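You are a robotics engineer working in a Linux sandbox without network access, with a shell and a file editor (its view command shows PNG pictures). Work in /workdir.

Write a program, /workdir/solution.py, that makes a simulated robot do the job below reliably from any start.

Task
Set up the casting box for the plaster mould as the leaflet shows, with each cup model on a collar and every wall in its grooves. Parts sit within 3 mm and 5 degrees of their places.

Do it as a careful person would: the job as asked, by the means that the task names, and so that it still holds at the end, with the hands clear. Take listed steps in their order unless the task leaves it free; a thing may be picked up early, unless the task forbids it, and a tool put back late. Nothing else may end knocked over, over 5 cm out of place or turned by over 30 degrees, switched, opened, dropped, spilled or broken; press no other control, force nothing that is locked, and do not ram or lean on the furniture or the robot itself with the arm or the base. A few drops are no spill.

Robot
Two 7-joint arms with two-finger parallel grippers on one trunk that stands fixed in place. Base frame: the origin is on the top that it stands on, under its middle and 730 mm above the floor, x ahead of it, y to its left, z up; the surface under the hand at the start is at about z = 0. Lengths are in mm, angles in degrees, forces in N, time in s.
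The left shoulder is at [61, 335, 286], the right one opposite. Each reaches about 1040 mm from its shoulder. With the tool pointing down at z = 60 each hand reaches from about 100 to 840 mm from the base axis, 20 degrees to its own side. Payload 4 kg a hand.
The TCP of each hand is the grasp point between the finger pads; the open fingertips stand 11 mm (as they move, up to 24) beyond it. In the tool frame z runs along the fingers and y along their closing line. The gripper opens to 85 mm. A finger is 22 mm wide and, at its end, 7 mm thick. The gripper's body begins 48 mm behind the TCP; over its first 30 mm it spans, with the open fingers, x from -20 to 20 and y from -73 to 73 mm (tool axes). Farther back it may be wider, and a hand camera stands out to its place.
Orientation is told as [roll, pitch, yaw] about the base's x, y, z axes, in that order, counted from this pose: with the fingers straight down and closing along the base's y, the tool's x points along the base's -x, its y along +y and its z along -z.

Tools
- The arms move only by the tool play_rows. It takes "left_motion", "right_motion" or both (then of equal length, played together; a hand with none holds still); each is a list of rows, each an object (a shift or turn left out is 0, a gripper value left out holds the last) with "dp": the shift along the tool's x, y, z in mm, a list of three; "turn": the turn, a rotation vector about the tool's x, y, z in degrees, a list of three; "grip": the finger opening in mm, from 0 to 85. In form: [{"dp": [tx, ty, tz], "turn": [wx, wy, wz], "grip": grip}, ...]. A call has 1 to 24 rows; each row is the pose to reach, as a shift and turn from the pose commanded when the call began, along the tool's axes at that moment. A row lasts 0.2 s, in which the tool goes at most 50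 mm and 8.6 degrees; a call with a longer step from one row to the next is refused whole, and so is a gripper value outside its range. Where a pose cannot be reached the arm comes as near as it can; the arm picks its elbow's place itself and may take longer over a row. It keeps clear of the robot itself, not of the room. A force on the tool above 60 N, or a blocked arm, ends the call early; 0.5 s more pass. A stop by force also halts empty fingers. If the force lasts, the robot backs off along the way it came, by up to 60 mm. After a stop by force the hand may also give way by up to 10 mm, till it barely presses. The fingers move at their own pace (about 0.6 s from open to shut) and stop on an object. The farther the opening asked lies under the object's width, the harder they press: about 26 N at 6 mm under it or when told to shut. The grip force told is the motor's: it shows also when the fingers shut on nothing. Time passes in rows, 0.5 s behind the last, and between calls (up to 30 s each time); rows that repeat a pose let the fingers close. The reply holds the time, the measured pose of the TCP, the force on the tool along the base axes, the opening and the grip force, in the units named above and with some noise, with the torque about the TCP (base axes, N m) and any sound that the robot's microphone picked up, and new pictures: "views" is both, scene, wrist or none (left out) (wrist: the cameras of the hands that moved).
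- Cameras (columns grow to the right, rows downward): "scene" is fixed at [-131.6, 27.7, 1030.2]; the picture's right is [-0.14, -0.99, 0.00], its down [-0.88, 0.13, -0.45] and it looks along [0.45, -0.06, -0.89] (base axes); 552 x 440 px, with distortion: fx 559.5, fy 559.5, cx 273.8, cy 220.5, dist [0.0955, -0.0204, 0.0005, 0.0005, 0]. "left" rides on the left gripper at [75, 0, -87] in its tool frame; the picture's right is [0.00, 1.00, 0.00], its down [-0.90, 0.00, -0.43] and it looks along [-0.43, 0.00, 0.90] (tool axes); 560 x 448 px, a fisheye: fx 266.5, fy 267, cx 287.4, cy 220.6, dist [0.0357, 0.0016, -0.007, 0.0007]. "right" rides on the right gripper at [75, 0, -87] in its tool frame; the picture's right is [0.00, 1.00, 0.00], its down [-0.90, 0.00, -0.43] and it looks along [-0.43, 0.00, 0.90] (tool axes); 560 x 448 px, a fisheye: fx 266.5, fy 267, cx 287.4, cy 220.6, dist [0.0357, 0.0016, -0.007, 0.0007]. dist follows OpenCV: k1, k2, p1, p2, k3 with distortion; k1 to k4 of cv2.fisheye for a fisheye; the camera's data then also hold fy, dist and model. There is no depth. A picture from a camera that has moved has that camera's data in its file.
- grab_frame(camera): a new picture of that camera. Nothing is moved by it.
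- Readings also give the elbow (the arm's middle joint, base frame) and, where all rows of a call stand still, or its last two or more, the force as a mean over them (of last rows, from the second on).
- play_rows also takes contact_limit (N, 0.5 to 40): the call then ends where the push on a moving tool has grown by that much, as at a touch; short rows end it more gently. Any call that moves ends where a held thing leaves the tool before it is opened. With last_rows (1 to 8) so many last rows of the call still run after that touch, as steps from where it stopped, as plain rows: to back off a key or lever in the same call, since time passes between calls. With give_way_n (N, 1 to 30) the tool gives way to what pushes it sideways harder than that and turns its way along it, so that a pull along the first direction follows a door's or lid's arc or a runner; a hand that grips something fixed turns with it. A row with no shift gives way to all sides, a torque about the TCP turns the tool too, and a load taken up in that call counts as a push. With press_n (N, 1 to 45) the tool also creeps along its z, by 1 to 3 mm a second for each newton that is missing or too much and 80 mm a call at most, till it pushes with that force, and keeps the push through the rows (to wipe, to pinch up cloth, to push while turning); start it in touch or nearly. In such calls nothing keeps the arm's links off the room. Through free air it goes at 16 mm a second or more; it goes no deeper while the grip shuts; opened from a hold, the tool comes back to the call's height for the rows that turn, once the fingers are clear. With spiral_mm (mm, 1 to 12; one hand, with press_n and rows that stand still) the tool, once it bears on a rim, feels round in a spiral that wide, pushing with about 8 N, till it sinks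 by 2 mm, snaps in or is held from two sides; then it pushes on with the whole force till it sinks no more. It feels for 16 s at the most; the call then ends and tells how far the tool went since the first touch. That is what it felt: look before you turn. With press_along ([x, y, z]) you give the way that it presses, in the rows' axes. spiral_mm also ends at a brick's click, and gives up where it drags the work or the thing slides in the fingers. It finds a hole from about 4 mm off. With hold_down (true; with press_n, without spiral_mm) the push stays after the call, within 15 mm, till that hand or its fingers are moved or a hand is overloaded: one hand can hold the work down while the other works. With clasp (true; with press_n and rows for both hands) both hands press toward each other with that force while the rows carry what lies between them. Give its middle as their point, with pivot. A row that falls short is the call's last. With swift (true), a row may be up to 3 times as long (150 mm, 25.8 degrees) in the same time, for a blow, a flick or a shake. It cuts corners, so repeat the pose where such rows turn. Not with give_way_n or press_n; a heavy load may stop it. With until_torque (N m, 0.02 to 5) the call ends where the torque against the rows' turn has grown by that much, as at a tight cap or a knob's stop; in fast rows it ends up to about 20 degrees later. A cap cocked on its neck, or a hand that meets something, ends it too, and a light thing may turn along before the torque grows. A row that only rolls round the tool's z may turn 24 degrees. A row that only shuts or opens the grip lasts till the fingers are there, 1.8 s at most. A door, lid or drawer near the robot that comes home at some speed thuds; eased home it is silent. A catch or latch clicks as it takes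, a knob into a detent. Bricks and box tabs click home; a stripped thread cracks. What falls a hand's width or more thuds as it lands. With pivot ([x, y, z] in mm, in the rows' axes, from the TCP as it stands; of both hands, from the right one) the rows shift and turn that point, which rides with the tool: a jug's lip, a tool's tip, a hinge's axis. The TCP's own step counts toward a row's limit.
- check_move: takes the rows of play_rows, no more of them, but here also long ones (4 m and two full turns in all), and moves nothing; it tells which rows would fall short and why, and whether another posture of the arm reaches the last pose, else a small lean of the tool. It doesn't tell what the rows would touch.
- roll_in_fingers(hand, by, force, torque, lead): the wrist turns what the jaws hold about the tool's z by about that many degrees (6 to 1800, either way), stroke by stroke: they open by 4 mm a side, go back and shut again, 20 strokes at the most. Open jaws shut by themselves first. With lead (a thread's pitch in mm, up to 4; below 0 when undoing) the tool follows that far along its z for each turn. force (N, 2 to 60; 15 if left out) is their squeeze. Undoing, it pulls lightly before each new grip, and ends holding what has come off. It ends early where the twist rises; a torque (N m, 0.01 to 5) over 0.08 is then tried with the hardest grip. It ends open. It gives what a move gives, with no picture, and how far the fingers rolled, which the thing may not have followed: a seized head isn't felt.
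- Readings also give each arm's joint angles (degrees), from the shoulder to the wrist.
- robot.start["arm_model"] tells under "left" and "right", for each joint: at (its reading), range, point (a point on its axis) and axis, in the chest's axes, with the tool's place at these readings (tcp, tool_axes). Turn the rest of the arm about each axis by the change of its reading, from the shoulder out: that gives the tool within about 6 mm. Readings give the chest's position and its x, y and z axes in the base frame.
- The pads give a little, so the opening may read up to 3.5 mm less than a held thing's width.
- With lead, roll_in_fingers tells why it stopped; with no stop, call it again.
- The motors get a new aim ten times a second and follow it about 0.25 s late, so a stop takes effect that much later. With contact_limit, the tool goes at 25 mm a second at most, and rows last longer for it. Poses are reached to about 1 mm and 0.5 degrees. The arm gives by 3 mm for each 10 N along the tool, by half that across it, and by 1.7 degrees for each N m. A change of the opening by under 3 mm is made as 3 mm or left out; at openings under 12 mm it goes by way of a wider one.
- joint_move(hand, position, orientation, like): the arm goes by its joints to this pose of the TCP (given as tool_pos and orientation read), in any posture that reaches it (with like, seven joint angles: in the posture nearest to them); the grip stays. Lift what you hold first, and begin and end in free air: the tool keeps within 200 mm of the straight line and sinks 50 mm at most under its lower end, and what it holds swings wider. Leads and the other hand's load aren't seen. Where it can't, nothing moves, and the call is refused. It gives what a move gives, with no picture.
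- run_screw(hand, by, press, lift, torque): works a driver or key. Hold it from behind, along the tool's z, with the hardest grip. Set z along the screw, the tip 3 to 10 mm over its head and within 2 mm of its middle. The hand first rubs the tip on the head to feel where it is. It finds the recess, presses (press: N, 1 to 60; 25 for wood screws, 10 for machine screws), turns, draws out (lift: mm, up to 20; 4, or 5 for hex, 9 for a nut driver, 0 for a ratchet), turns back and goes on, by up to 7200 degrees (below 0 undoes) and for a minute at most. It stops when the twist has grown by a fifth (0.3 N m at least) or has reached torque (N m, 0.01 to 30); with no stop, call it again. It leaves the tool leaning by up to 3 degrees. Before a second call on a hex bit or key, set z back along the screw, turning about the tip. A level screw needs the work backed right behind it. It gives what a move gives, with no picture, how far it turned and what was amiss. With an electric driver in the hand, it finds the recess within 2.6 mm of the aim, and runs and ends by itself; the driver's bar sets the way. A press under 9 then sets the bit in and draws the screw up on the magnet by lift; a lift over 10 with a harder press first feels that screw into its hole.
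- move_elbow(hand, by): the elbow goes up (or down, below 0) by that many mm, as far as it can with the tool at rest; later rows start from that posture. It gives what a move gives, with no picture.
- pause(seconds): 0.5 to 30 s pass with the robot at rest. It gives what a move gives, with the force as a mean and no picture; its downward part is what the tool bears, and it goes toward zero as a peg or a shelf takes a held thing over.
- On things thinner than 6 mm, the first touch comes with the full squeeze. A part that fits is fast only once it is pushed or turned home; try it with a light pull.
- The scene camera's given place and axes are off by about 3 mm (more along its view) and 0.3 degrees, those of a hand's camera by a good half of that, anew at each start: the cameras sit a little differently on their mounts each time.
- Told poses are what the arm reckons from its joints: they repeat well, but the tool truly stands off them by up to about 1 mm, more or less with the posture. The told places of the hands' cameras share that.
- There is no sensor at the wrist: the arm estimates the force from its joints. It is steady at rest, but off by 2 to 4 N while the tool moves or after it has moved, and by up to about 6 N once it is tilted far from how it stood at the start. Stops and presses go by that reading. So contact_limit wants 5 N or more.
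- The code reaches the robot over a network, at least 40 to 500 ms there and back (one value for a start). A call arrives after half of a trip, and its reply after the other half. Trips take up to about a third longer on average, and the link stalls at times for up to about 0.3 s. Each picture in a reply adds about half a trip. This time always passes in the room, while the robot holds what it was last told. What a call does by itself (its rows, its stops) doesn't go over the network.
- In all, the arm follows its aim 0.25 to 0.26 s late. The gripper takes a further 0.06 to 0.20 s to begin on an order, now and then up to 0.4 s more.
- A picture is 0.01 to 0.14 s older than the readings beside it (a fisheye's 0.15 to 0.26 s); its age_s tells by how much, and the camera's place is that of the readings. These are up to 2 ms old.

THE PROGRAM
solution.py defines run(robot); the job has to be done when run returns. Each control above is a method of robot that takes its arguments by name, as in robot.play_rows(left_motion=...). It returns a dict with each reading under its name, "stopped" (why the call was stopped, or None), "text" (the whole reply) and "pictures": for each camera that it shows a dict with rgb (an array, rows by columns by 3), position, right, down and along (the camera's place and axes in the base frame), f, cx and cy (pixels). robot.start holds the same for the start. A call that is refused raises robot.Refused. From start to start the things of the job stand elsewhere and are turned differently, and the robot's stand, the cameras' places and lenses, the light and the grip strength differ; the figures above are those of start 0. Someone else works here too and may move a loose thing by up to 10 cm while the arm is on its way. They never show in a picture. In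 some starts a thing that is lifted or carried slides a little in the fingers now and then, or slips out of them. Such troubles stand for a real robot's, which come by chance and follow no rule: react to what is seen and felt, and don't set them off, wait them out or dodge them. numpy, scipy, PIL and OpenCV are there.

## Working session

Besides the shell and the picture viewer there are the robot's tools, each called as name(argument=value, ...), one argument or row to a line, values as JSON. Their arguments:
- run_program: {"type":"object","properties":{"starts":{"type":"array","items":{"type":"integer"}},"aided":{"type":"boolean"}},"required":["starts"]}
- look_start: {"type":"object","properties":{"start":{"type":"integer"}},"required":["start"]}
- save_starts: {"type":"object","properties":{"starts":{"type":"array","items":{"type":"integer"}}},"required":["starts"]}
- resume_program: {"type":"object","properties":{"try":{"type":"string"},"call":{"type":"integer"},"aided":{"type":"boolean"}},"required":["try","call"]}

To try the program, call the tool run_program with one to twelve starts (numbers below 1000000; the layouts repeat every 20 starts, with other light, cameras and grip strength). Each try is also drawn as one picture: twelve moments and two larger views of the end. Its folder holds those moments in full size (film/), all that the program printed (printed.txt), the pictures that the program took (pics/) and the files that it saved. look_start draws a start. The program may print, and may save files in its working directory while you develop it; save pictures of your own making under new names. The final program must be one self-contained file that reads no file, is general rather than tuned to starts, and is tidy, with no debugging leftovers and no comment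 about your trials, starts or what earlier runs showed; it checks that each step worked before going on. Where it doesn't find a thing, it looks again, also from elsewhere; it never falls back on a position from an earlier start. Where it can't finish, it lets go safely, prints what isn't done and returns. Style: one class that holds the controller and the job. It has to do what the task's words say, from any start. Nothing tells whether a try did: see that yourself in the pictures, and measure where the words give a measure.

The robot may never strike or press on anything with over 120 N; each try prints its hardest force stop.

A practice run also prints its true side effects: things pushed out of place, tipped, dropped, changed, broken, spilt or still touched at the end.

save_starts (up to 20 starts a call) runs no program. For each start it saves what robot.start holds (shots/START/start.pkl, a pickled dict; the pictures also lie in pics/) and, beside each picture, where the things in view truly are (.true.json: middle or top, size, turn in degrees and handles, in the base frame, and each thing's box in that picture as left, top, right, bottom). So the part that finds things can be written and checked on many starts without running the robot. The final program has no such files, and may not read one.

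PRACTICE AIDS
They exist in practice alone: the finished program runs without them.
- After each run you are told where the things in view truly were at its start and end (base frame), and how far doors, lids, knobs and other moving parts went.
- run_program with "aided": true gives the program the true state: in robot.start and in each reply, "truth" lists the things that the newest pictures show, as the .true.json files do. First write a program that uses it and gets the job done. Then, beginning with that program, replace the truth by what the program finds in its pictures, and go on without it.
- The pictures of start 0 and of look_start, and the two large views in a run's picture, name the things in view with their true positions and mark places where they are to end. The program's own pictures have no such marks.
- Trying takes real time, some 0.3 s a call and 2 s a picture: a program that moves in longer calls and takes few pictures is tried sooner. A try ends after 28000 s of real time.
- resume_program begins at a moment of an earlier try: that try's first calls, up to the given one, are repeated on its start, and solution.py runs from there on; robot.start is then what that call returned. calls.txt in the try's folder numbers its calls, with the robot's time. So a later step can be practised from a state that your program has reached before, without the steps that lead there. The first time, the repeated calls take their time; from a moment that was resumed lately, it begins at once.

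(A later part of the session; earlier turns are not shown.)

View /workdir/view/sheet_scene0.png

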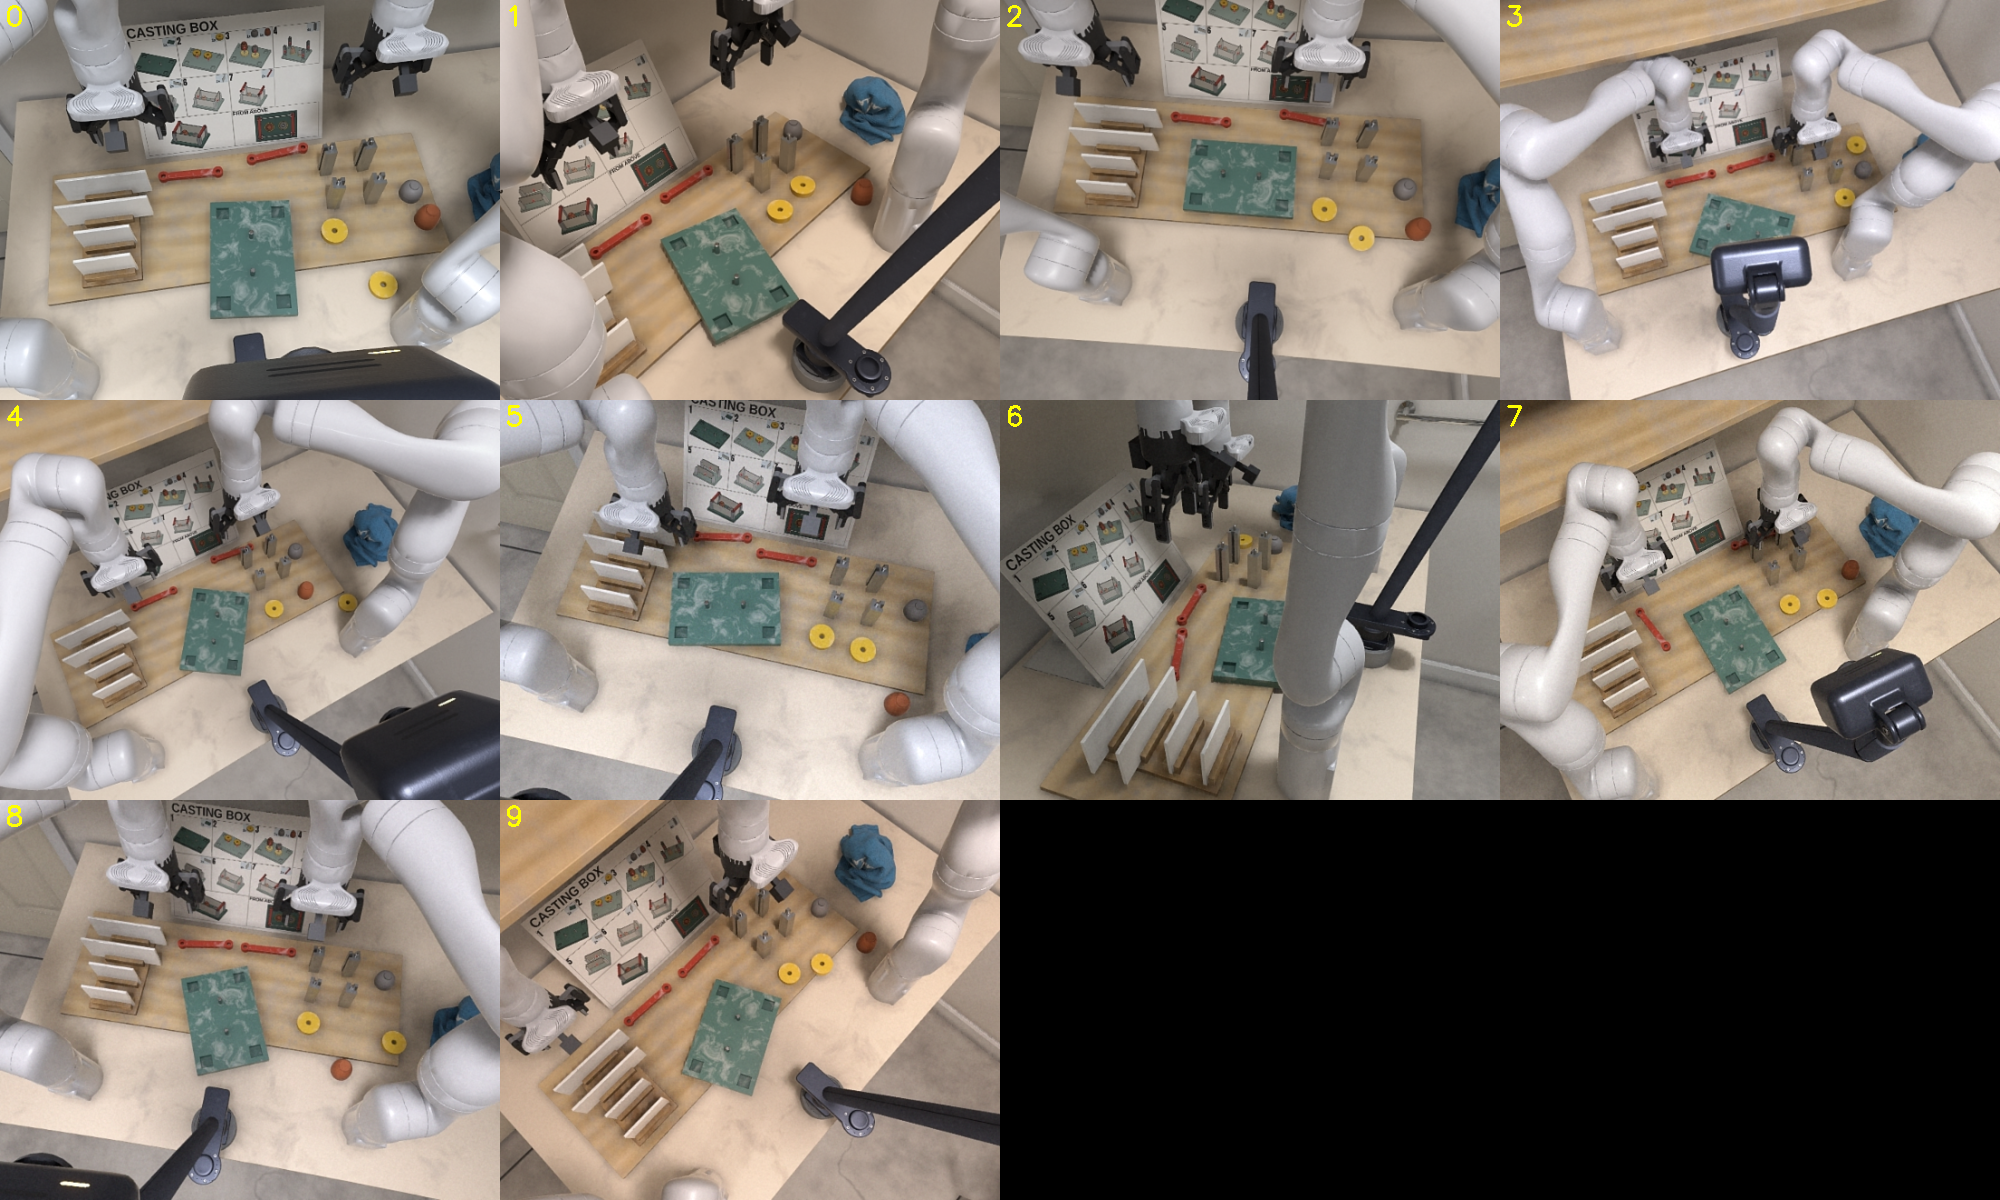

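View /workdir/view/sheet_scene1.png

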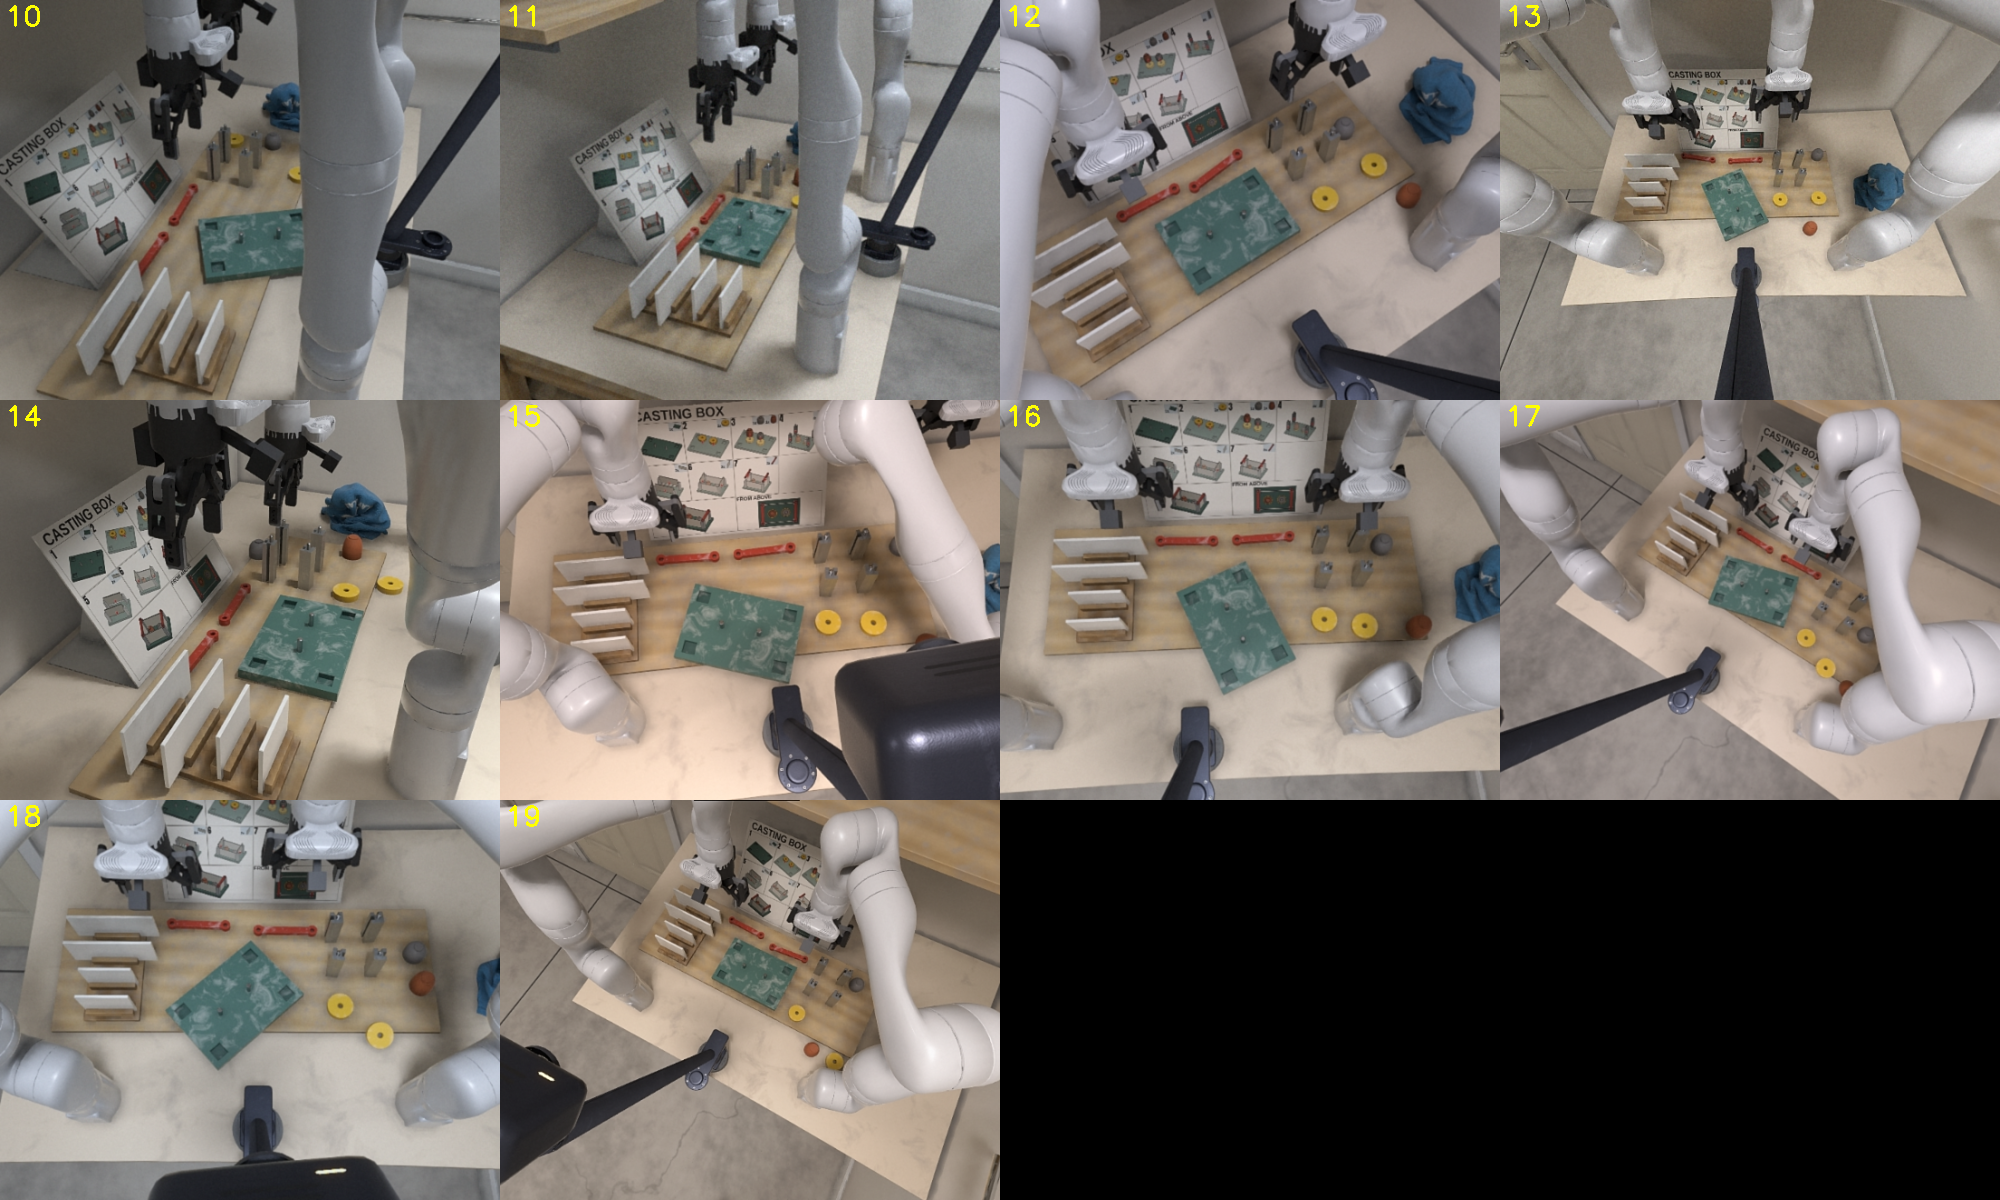

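View /workdir/view/sheet_right0.png

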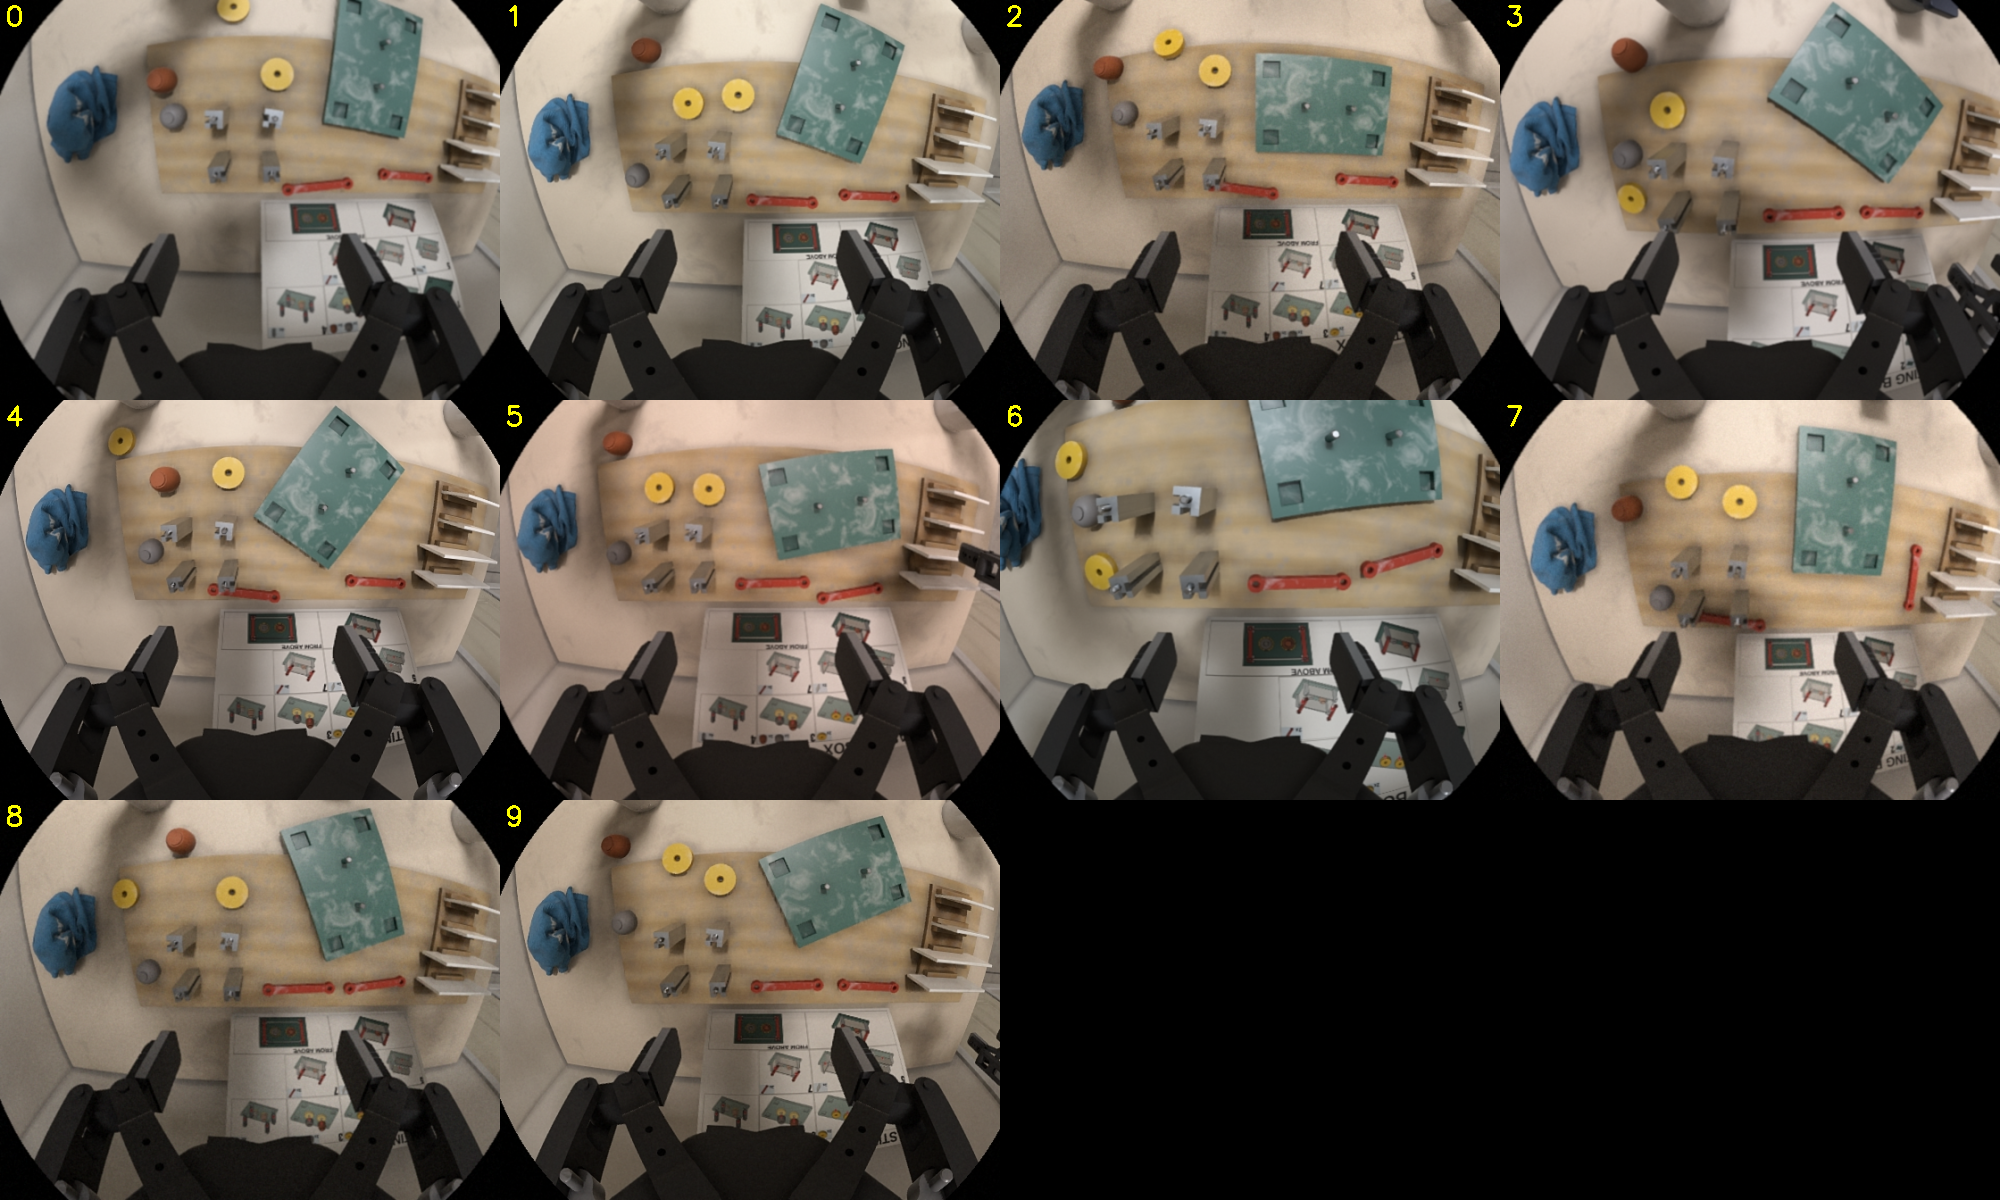

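```bash
cd /workdir && cat > cam.py <<'E'
import numpy as np, cv2, json, pickle
class Cam:
    def __init__(s,p):
        s.rgb=p.get('rgb'); s.p=np.array(p['position'],float)
        R=np.array([p['right'],p['down'],p['along']],float)
        u,_,vt=np.linalg.svd(R); s.R=u@vt
        s.fx=p['f']; s.fy=p.get('fy',p['f']); s.cx=p['cx']; s.cy=p['cy']
        s.d=np.array(p.get('dist',[0]*5),float); s.fish=p.get('model')=='fisheye'
    def proj(s,P):
        P=np.asarray(P,float); q=(P-s.p)@s.R.T
        x,y,z=q[...,0],q[...,1],q[...,2]
        if s.fish:
            r=np.hypot(x,y)+1e-12; t=np.arctan2(r,z); t2=t*t; k=s.d
            td=t*(1+t2*(k[0]+t2*(k[1]+t2*(k[2]+t2*k[3]))))
            a,b=x*td/r,y*td/r
        else:
            a,b=x/z,y/z; r2=a*a+b*b; k1,k2,p1,p2,k3=s.d
            m=1+r2*(k1+r2*(k2+r2*k3))
            a,b=a*m+2*p1*a*b+p2*(r2+2*a*a), b*m+p1*(r2+2*b*b)+2*p2*a*b
        return np.stack([s.fx*a+s.cx,s.fy*b+s.cy],-1)
    def ray(s,uv):
        uv=np.asarray(uv,float); a=(uv[...,0]-s.cx)/s.fx; b=(uv[...,1]-s.cy)/s.fy
        if s.fish:
            td=np.hypot(a,b)+1e-12; t=td.copy(); k=s.d
            for _ in range(12):
                t2=t*t; t=td/(1+t2*(k[0]+t2*(k[1]+t2*(k[2]+t2*k[3]))))
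            v=np.stack([a/td*np.sin(t),b/td*np.sin(t),np.cos(t)],-1)
        else:
            x,y=a.copy(),b.copy(); k1,k2,p1,p2,k3=s.d
            for _ in range(15):
                r2=x*x+y*y; m=1+r2*(k1+r2*(k2+r2*k3))
                x,y=(a-2*p1*x*y-p2*(r2+2*x*x))/m,(b-p1*(r2+2*y*y)-2*p2*x*y)/m
            v=np.stack([x,y,np.ones_like(x)],-1); v/=np.linalg.norm(v,axis=-1,keepdims=True)
        return v@s.R
    def hit(s,uv,z):
        d=s.ray(uv); return s.p+d*((z-s.p[2])/d[...,2])[...,None]
    def plane(s,o,ex,ey,w,h,res,interp=cv2.INTER_CUBIC):
        a,b=np.meshgrid((np.arange(w)-(w-1)/2)*res,(np.arange(h)-(h-1)/2)*res)
        P=np.array(o,float)+a[...,None]*np.array(ex,float)+b[...,None]*np.array(ey,float)
        uv=s.proj(P).astype(np.float32)
        return cv2.remap(s.rgb,uv[...,0],uv[...,1],interp)
    def top(s,c,half,res):
        n=int(2*half/res); return s.plane(c,(0,-1,0),(-1,0,0),n,n,res)
def tri(cams,uvs):
    A=np.zeros((3,3)); b=np.zeros(3)
    for c,uv in zip(cams,uvs):
        d=c.ray(np.array(uv,float)); M=np.eye(3)-np.outer(d,d); A+=M; b+=M@c.p
    return np.linalg.solve(A,b)
def load(png):
    p=json.load(open(png[:-4]+'.json')); p['rgb']=cv2.imread(png)[:,:,::-1].copy(); return Cam(p)
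def start(i):
    s=pickle.load(open(f'/workdir/shots/{i}/start.pkl','rb')); return {k:Cam(p) for k,p in s['pictures'].items()}
def save(n,im): cv2.imwrite(f'/workdir/view/{n}.png',im[:,:,::-1] if im.ndim==3 else im)
E
python3 -c "
from cam import *
c=start(0)
S,R,L=c['scene'],c['right'],c['left']
print(S.hit(np.array([[160,173],[355,150.]]),0))
print(R.hit(np.array([[293,224],[490,224.]]),0))
for a,b in [((358,7),(296,392)),((355,150),(293,224))]:
    print(tri([S,R],[a,b]))
print(tri([S,L],[(133,27),(309,392)]),tri([S,L],[(160,173),(303,237)]))
"
```

```text
[[ 535.04632454  180.23114469    0.        ]
 [ 534.43854743 -247.10371527    0.        ]]
[[ 5.31462391e+02 -2.41544384e+02  0.00000000e+00]
 [ 5.32705452e+02  2.13916802e+02 -5.68434189e-14]]
[ 677.23919786 -243.40119814  258.07267804]
[ 522.08720871 -242.01554817   19.08728641]
[768.16806021 188.23540288 185.01126019] [473.24673684 168.70992457  91.77660789]
```

```bash
cd /workdir && cat > mv.py <<'E'
import numpy as np
from scipy.spatial.transform import Rotation as Rot
R0=np.diag([-1.,1,-1])
def rpy(r,p,y): return Rot.from_euler('xyz',[r,p,y],degrees=True).as_matrix()@R0
class M:
    def __init__(s,robot):
        s.r=robot; s.last=robot.start
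    def pose(s,h):
        return np.array(s.last[h+'_tool_pos'],float), rpy(*s.last[h+'_orientation'])
    def go(s,h,p,R=None,grip=None,step=45,ang=8,hold=0,**kw):
        while True:
            p0,Ra=s.pose(h)
            if R is None: R=Ra
            d=Ra.T@(np.array(p,float)-p0); w=Rot.from_matrix(Ra.T@R).as_rotvec(degrees=True)
            n=max(1,int(np.ceil(max(np.linalg.norm(d)/step,np.linalg.norm(w)/ang))))
            m=min(n,24-hold)
            rows=[{'dp':list(map(float,d*(i+1)/n)),'turn':list(map(float,w*(i+1)/n))} for i in range(m)]
            rows+=[dict(rows[-1]) for _ in range(hold)]
            if grip is not None:
                for r in rows: r['grip']=grip
            k=dict(kw)
            if m<n: k.pop('views',None)
            s.last=s.r.play_rows(**{h+'_motion':rows},**k)
            if s.last['stopped']: print('STOP',s.last['stopped'])
            if m==n or s.last['stopped']: return s.last
    def show(s,h,tag=''):
        l=s.last; print(tag,l['time'],l[h+'_tool_pos'],l[h+'_orientation'],'F',l[h+'_wrist_force'],'T',l[h+'_ft_torque'],'g',l[h+'_grip_width'],l[h+'_gripper_force'],l[h+'_joint angles'])
E
cat mv.py > solution.py; cat >> solution.py <<'E'
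def run(robot):
    m=M(robot)
    r=m.go('left',[330,380,330],rpy(0,0,0))
    print(r['text']); print(r.keys())
    o=np.array([528,0,5.]); up=np.array([0.5,0,0.866]); nrm=np.array([-0.866,0,0.5])
    R=rpy(0,-50,0)
    m.go('right',[420,-170,330],R); m.show('right')
    for v,ys in ((250,(-190,-90,10,110)),(160,(110,10,-90,-190)),(100,(-160,-30,100))):
        for y in ys:
            p=o+up*v+nrm*(55 if v>100 else 95); p[1]=y
            m.go('right',p,R,hold=2,views='wrist'); m.show('right',str(p))
    m.go('right',[400,-30,260],R,hold=2,views='wrist')
    m.go('right',[380,-200,260],rpy(0,0,0))
    # close looks at the parts
    for p,yaw in (([350,-230,160],0),([435,-230,160],0),([281,-218,170],0),([300,-420,150],0),([248,-34,110],0),([330,-34,110],0),([190,-34,110],0),([465,75,110],0)):
        q=m.pose('right')[0]; m.go('right',[q[0],q[1],180],rpy(0,0,yaw)); m.go('right',[p[0],p[1],180],rpy(0,0,yaw))
        r=m.go('right',p,rpy(0,0,yaw),hold=2,views='wrist'); m.show('right',str(p))
    print(r['text'])
    m.go('right',[380,-200,260],rpy(0,0,0))
    m.go('left',[330,255,160],rpy(0,0,0),hold=2,views='wrist')
    r=robot.grab_frame(camera='scene'); print(r.keys(), r['text'])
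E
```

```text
(no output)
```

run_program(
  starts=[0],
  aided=true,
)

```text
start 0: the program ran to its end; ended at 86 s after 42 calls; force stops 0; side effects: none; picture: runs/003_start0/film.png
truly, at the start (base frame, mm): casting base middle [248.0, -34.0, 35.0], turned -6.0 degrees; model collar middle [281.0, -218.0, 19.0], turned 13.0 degrees; cup model middle [283.0, -420.0, 38.0], turned -70.0 degrees; model collar middle [155.0, -293.0, 7.0], turned -102.0 degrees; cup model middle [350.0, -405.0, 32.0], turned -90.0 degrees; corner post middle [350.0, -230.0, 68.0], turned -98.0 degrees; corner post middle [350.0, -315.0, 68.0], turned -93.0 degrees; corner post middle [435.0, -230.0, 68.0], turned 2.0 degrees; corner post middle [435.0, -315.0, 68.0], turned 7.0 degrees; long wall middle [435.0, 255.0, 66.0], turned -90.0 degrees; long wall middle [375.0, 255.0, 66.0], turned -90.0 degrees; short wall middle [315.0, 255.0, 66.0], turned -90.0 degrees; short wall middle [255.0, 255.0, 66.0], turned -90.0 degrees; tie bar middle [465.0, 75.0, 19.0], turned -92.0 degrees; tie bar middle [492.0, -130.0, 19.0], turned -83.0 degrees; wall holder middle [345.0, 255.0, 28.0], turned -90.0 degrees
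truly, at the end (base frame, mm): casting base middle [248.0, -34.0, 35.0], turned -6.0 degrees; model collar middle [281.0, -218.0, 19.0], turned 13.0 degrees; cup model middle [283.0, -420.0, 38.0], turned -70.0 degrees; model collar middle [155.0, -293.0, 7.0], turned -102.0 degrees; cup model middle [350.0, -405.0, 32.0], turned -90.0 degrees; corner post middle [350.0, -230.0, 68.0], turned -98.0 degrees; corner post middle [350.0, -315.0, 68.0], turned -93.0 degrees; corner post middle [435.0, -230.0, 68.0], turned 2.0 degrees; corner post middle [435.0, -315.0, 68.0], turned 7.0 degrees; long wall middle [435.0, 255.0, 66.0], turned -90.0 degrees; long wall middle [375.0, 255.0, 66.0], turned -90.0 degrees; short wall middle [315.0, 255.0, 66.0], turned -90.0 degrees; short wall middle [255.0, 255.0, 66.0], turned -90.0 degrees; tie bar middle [465.0, 75.0, 19.0], turned -92.0 degrees; tie bar middle [492.0, -130.0, 19.0], turned -83.0 degrees; wall holder middle [345.0, 255.0, 28.0], turned -90.0 degrees
.73 -30.   139.1 ] 27.8 [495.9, -29.4, 139.3] [-0.5, -50.1, 0.3] F [0.8, 0.4, -2.5] T [0.0, -0.21, -0.01] g 85.2 0.0 [76.8, 37.5, 28.2, 123.3, 105.1, 25.2, 21.8]
[495.73 100.   139.1 ] 30.0 [494.9, 100.0, 139.4] [0.6, -49.6, -0.3] F [0.8, -0.3, -2.4] T [0.1, -0.08, -0.07] g 85.2 0.0 [75.9, 43.6, 16.8, 101.3, 71.6, 34.5, 53.2]
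[350, -230, 160] 39.8 [350.2, -230.6, 160.1] [0.1, 0.1, 0.2] F [-0.2, -0.2, -0.1] T [-0.08, 0.15, -0.02] g 85.2 0.1 [21.0, 12.3, 3.0, 124.0, -1.1, 43.9, 162.9]
[435, -230, 160] 44.0 [434.6, -230.2, 160.6] [0.3, -0.4, 0.4] F [0.7, 0.4, -1.4] T [0.04, 0.11, -0.16] g 85.2 0.0 [17.9, 20.9, 4.3, 110.8, -2.3, 48.0, 168.1]
[281, -218, 170] 48.7 [281.1, -218.5, 170.5] [0.3, 0.1, 0.4] F [-0.1, -1.0, -1.1] T [0.17, -0.09, -0.07] g 85.2 0.0 [24.8, 3.9, -1.3, 132.0, -0.4, 44.1, 154.5]
[300, -420, 150] 56.7 [300.0, -419.8, 150.6] [-0.1, 0.2, -0.1] F [0.7, -0.2, -1.8] T [0.01, 0.09, -0.2] g 85.2 0.0 [-81.1, 41.3, -91.9, 131.1, 48.6, 61.7, 140.1]
[248, -34, 110] 62.9 [247.8, -34.4, 111.0] [0.0, 0.1, -0.2] F [0.1, 0.3, -0.8] T [0.01, -0.06, -0.05] g 85.2 0.1 [19.6, 34.1, -53.3, 119.3, 38.7, 45.7, 83.0]
[330, -34, 110] 67.5 [328.9, -33.6, 110.4] [0.0, 0.0, 0.0] F [-0.4, -0.8, 0.0] T [0.27, -0.15, 0.08] g 85.2 0.0 [12.8, 39.2, -52.4, 110.4, 40.2, 50.9, 94.0]
[190, -34, 110] 72.6 [189.9, -33.6, 110.3] [-0.4, 0.3, 0.4] F [0.3, -0.4, -1.8] T [0.14, 0.14, -0.16] g 85.2 0.0 [27.2, 31.4, -53.2, 123.6, 37.2, 43.2, 75.3]
[465, 75, 110] 78.1 [464.7, 75.6, 111.3] [-0.2, -0.1, -0.1] F [1.6, -1.7, -1.2] T [0.26, 0.34, -0.1] g 85.2 0.0 [22.6, 55.1, -47.8, 73.1, 40.8, 69.0, 107.7]
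time: 78.1
left_tool_pos: [329.7, 379.9, 330.1]
left_orientation: [-0.1, 0.0, 0.0]
left_wrist_force: [-0.1, 0.2, -0.6]
left_mean force: [-0.11, 0.25, -0.64]
left_ft_torque: [-0.15, -0.16, 0.0]
left_grip_width: 85.2
left_gripper_force: 0.0
left_joint angles: [59.9, -13.0, 58.1, 107.9, 11.1, 79.3, 175.4]
left_elbow: [21.9, 411.9, 697.1]
right_tool_pos: [464.7, 75.6, 111.3]
right_orientation: [-0.2, -0.1, -0.1]
right_wrist_force: [1.6, -1.7, -1.2]
right_mean force: [1.52, -1.4, -1.77]
right_ft_torque: [0.26, 0.34, -0.1]
right_grip_width: 85.2
right_gripper_force: 0.0
right_joint angles: [22.6, 55.1, -47.8, 73.1, 40.8, 69.0, 107.7]
right_elbow: [379.0, -205.0, 530.0]
right joints allow a turn about the tool's z of: [340.0, -80.0]
chest position: [0.1, -0.1, 285.7]
chest axes: [[1.0, 0.0, 0.0], [0.0, 1.0, 0.0], [0.0, 0.0, 1.0]]
dict_keys(['stopped', 'text', 'taken', 'truth', 'pictures']) taken
```

```bash
cd /workdir && ls runs/003_start0 runs/003_start0/pics | head -80; head -c 3500 runs/003_start0/printed.txt; head -20 runs/003_start0/calls.txt
```

```text
runs/003_start0:
calls.txt
film
film.png
pics
printed.txt
solution.py

runs/003_start0/pics:
000_left.json
000_left.png
000_right.json
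000_right.png
000_scene.json
000_scene.png
004_right.json
004_right.png
005_right.json
005_right.png
007_right.json
007_right.png
008_right.json
008_right.png
009_right.json
009_right.png
011_right.json
011_right.png
012_right.json
012_right.png
013_right.json
013_right.png
015_right.json
015_right.png
016_right.json
016_right.png
017_right.json
017_right.png
019_right.json
019_right.png
024_right.json
024_right.png
028_right.json
028_right.png
032_right.json
032_right.png
036_right.json
036_right.png
040_right.json
040_right.png
043_right.json
043_right.png
047_right.json
047_right.png
051_right.json
051_right.png
054_left.json
054_left.png
056_scene.json
056_scene.png
time: 3.0
left_tool_pos: [329.8, 379.7, 330.3]
left_orientation: [-0.2, 0.1, 0.0]
left_wrist_force: [-0.2, 0.0, -0.7]
left_ft_torque: [-0.12, -0.13, 0.02]
left_grip_width: 85.2
left_gripper_force: 0.0
left_joint angles: [60.1, -13.1, 58.4, 107.9, 11.1, 79.3, 175.5]
left_elbow: [22.0, 412.0, 697.0]
right_tool_pos: [384.0, -253.1, 364.5]
right_orientation: [0.0, -0.1, 0.0]
right_wrist_force: [0.2, 0.2, -0.8]
right_ft_torque: [-0.05, 0.0, -0.02]
right_grip_width: 85.2
right_gripper_force: 0.0
right_joint angles: [123.1, -28.6, 76.3, 94.7, 27.7, 92.3, 132.6]
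right_elbow: [175.9, -488.0, 658.1]
left joints allow a turn about the tool's z of: [60.0, -360.0]
chest position: [0.1, -0.1, 285.7]
chest axes: [[1.0, 0.0, 0.0], [0.0, 1.0, 0.0], [0.0, 0.0, 1.0]]
dict_keys(['stopped', 'text', 'time', 'left_tool_pos', 'left_orientation', 'left_wrist_force', 'left_ft_torque', 'left_grip_width', 'left_gripper_force', 'left_joint angles', 'left_elbow', 'right_tool_pos', 'right_orientation', 'right_wrist_force', 'right_ft_torque', 'right_grip_width', 'right_gripper_force', 'right_joint angles', 'right_elbow', "left joints allow a turn about the tool's z of", 'chest position', 'chest axes', 'truth', 'pictures'])
 5.4 [419.6, -169.1, 329.7] [-0.3, -49.7, 0.4] F [0.0, -0.8, -1.8] T [0.25, -0.06, 0.01] g 85.2 0.1 [91.9, -11.2, 33.3, 132.3, 69.6, 50.2, 77.8]
[ 605.37 -190.    249.  ] 8.0 [605.7, -191.4, 249.7] [0.2, -50.2, -0.4] F [0.2, 0.5, -1.1] T [0.19, -0.05, -0.11] g 85.2 0.1 [44.6, 19.0, 25.8, 121.5, 120.6, 11.4, 39.4]
[605.37 -90.   249.  ] 10.6 [605.4, -89.7, 249.4] [0.0, -50.2, 0.1] F [1.7, -1.3, -1.7] T [0.26, 0.04, 0.15] g 85.2 0.1 [64.0, 26.3, 35.9, 112.5, 75.8, 12.8, 72.6]
[605.37  10.   249.  ] 12.6 [605.1, 10.3, 249.5] [0.3, -49.8, -0.1] F [0.3, -1.3, -1.8] T [0.3, -0.14, 0.07] g 85.2 0.1 [62.2, 31.5, 21.8, 98.9, 59.6, 26.6, 83.9]
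[605.37 110.   249.  ] 14.8 [605.9, 109.6, 248.4] [-0.1, -49.9, -0.1] F [1.8, 0.3, -2.2] T [0.18, -0.05, -0.1] g 85.2 0.0 [63.1, 39.9, 14.5, 81.7, 51.7, 38.9, 89.7]
[560.37 110.   171.06] 16.7 [560.6, 109.8, 171.2] [-0.1, -49.9, 0.0] F [0.6, 0.3, -2.7] T [0.14, -0.16, -0.13] g 85.2 0.0 [72.6, 44.7, 22.5, 91.7, 58.2, 31.2, 72.5]
[560.37  10.   171.06] 18.7 [560.6, 10.2, 171.0] [0.3, -50.4, -0.1] F [1.3, -1.4, -2.9] T [0.17, -0.2, 0.33] g 85.2 0.1 [78.1, 40.7, 38.7, 109.7, 77.5, 14.9, 53.1]
[560.37 -90.   171.06] 21.5 [560.2, -89.9, 171.0] [-0.5, -49.8, 0.4] F [2.1, 0.4, -1.7] T [0.15, 0.08, -0.05] g 85.2 0.1 [62.9, 32.1, 28.1, 122.9, 120.0, 20.4, 21.1]
[ 560.37 -190.    171.06] 23.6 [560.4, -189.9, 171.4] [0.1, -49.9, -0.2] F [0.0, -0.1, -1.7] T [0.26, -0.07, -0.01] g 85.2 0.0 [39.6, 26.3, 15.2, 133.1, 146.7, 28.0, 7.6]
[ 495.73 -160.    139.1 ] 25.5 [495.5, -160.7, 138.4] [0.2, -50.2, -0.2] F [1.0, -0.3, -1.5] T [0.25, -0.06, 0.09] g 85.2 0.1 [49.9, 30.9, 12.5, 141.3, 140.0, 39.7, 0.5]
[495.73 -30.   139.1 ] 27.8 [495.9, -29.4, 139.3] [-0.5, -50.1, 0.3] F [0.8, 0.4, -2.5] T [0.0, -0.21, -0.01] g 85.2 0.0 [76.8, 37.5, 28.2, 123.3, 105.1, 25.2, 21.8]
[495.73 100.   139.1 ] 30.0 [494.9, 100.0, 139.4] [0.6, -49.6, -0.3] F [0.8, -0.3, -2.4] T [0.1, -0.08, -0.07] g 85.2 0.0 [75.9, 43.6, 16.8, 101.3, 71.6, 34.5, 53.2]
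[350, -230, 160] 39.8 [350.2, -230.6, 160.1] [0.1, 0.1, 0.2] F [-0.2, -0.2, -0.1] T [-0.08, 0.15, -0.02] g 85.2 0.1 [21.0, 12.3, 3.0, 124.0, -1.1, 43.9, 162.9]
[435, -230, 160] 44.0 [434.6, -230.2, 160.6] [0.3, -0.4, 0.4] F [0.7, 0.4, -1.4] T [0.04, 0.11, -0.16] g 85.2 0.0 [17.9, 20.9, 4.3, 110.8, -2.3, 48.0, 1681 3.0 s play_rows
2 5.4 s play_rows
3 8.0 s play_rows
4 10.6 s play_rows
5 12.6 s play_rows
6 14.8 s play_rows
7 16.7 s play_rows
8 18.7 s play_rows
9 21.5 s play_rows
10 23.6 s play_rows
11 25.5 s play_rows
12 27.8 s play_rows
13 30.0 s play_rows
14 32.6 s play_rows
15 35.6 s play_rows
16 37.1 s play_rows
17 38.3 s play_rows
18 39.8 s play_rows
19 41.2 s play_rows
20 42.5 s play_rows
```

View /workdir/runs/003_start0/film.png

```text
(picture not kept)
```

```bash
cd /workdir && python3 -c "
from cam import *
o=np.array([528,0,5.]); up=np.array([0.5,0,0.866])
ims=[]
for n,v,y in ((8,215,110),(7,215,10),(5,215,-90),(4,215,-190),(9,125,110),(11,125,10),(12,125,-90),(13,125,-190),(17,45,100),(16,45,-30),(15,45,-160),(19,140,-30)):
    c=load(f'runs/003_start0/pics/{n:03d}_right.png')
    p=o+up*v; p[1]=y+ (15 if y>0 else 0)
    ims.append(c.plane(p,(0,-1,0),-up,480,400,0.3 if n!=19 else 0.9))
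save('leaf',np.vstack([np.hstack(ims[i*4:i*4+4]) for i in range(3)]))
"
```

```text
(no output)
```

View /workdir/view/leaf.png

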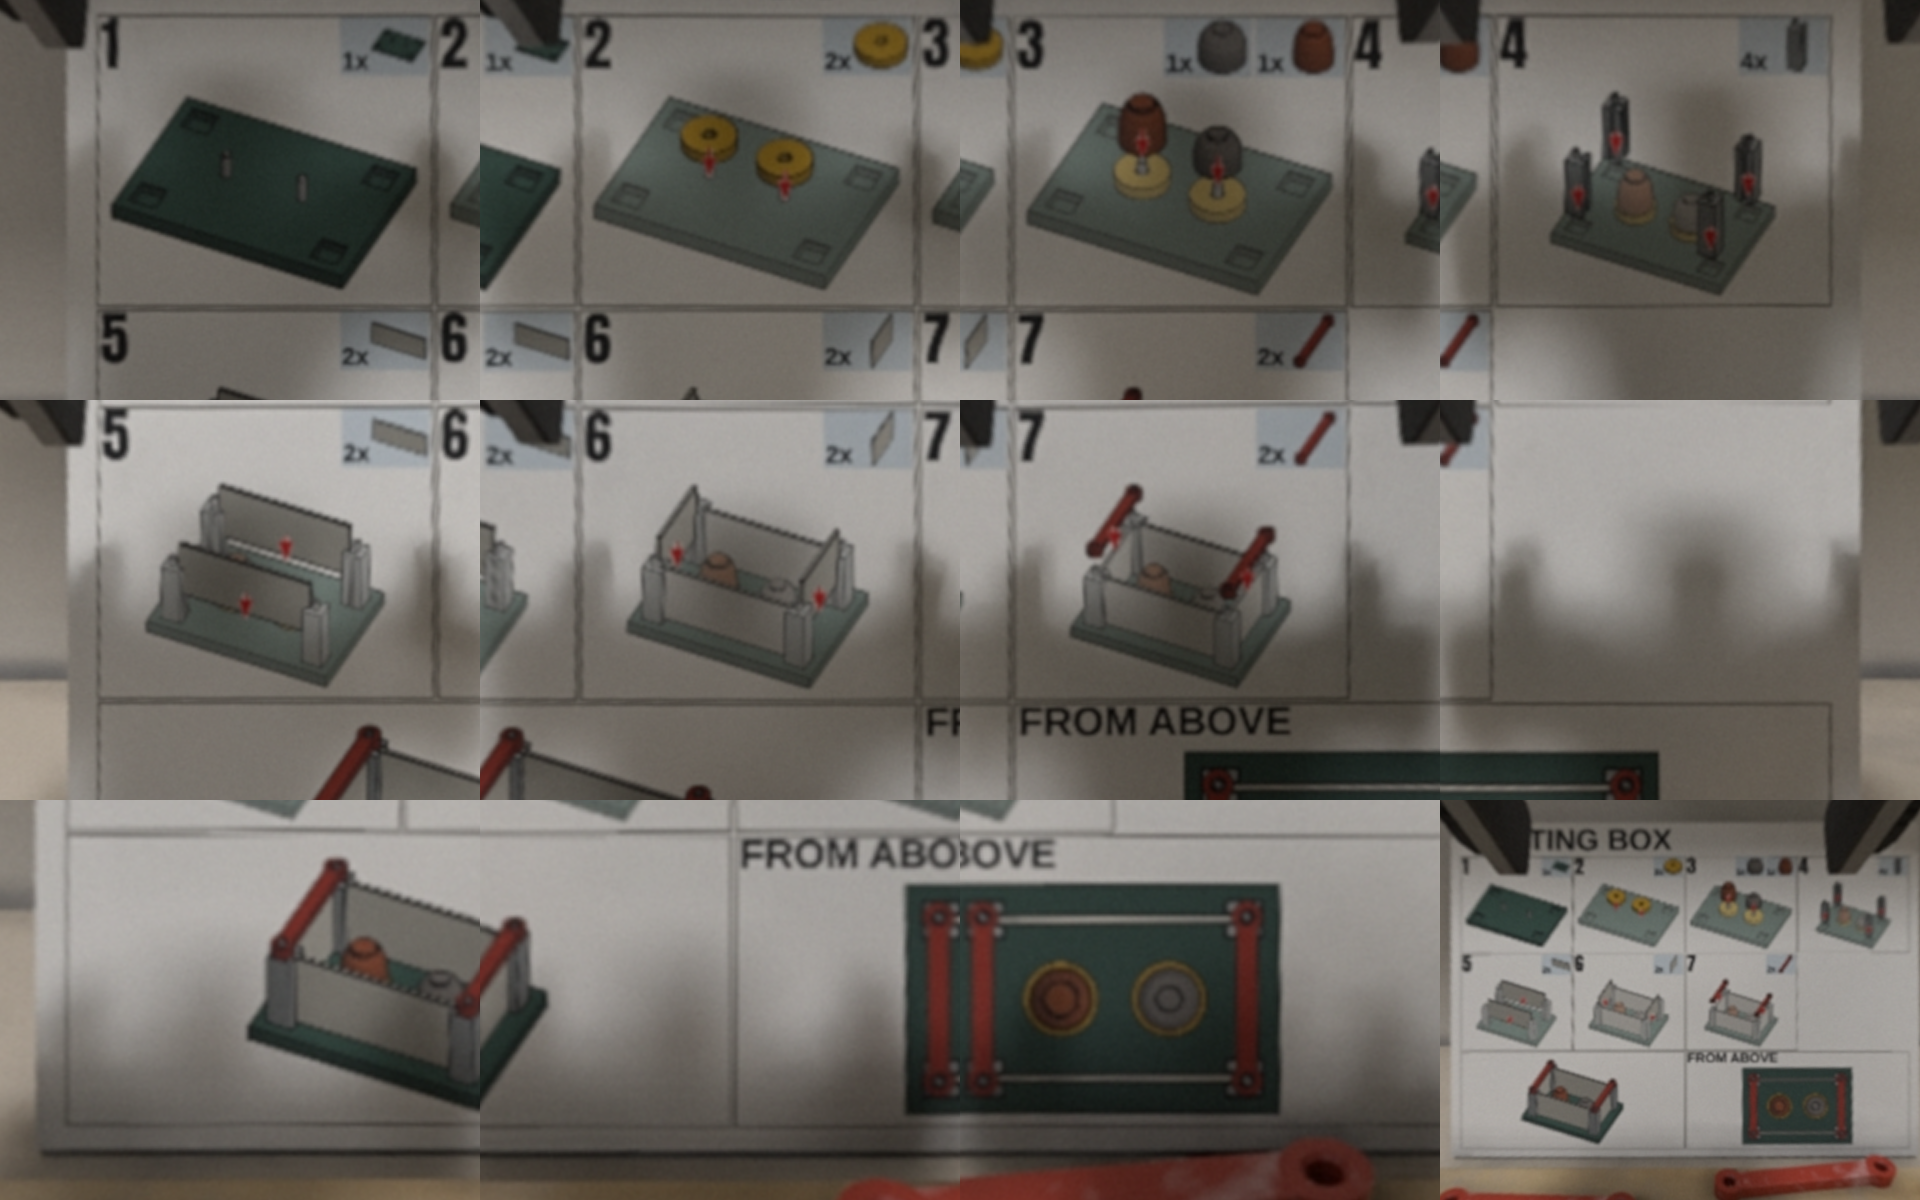

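```bash
cd /workdir && python3 -c "
from cam import *
ims=[cv2.imread(f'runs/003_start0/pics/{n}.png') for n in ('024_right','028_right','032_right','036_right','040_right','043_right','047_right','051_right','054_left')]
cv2.imwrite('view/a.png',np.vstack([np.hstack(ims[i*3:i*3+3]) for i in range(3)]))
"
```

```text
(no output)
```

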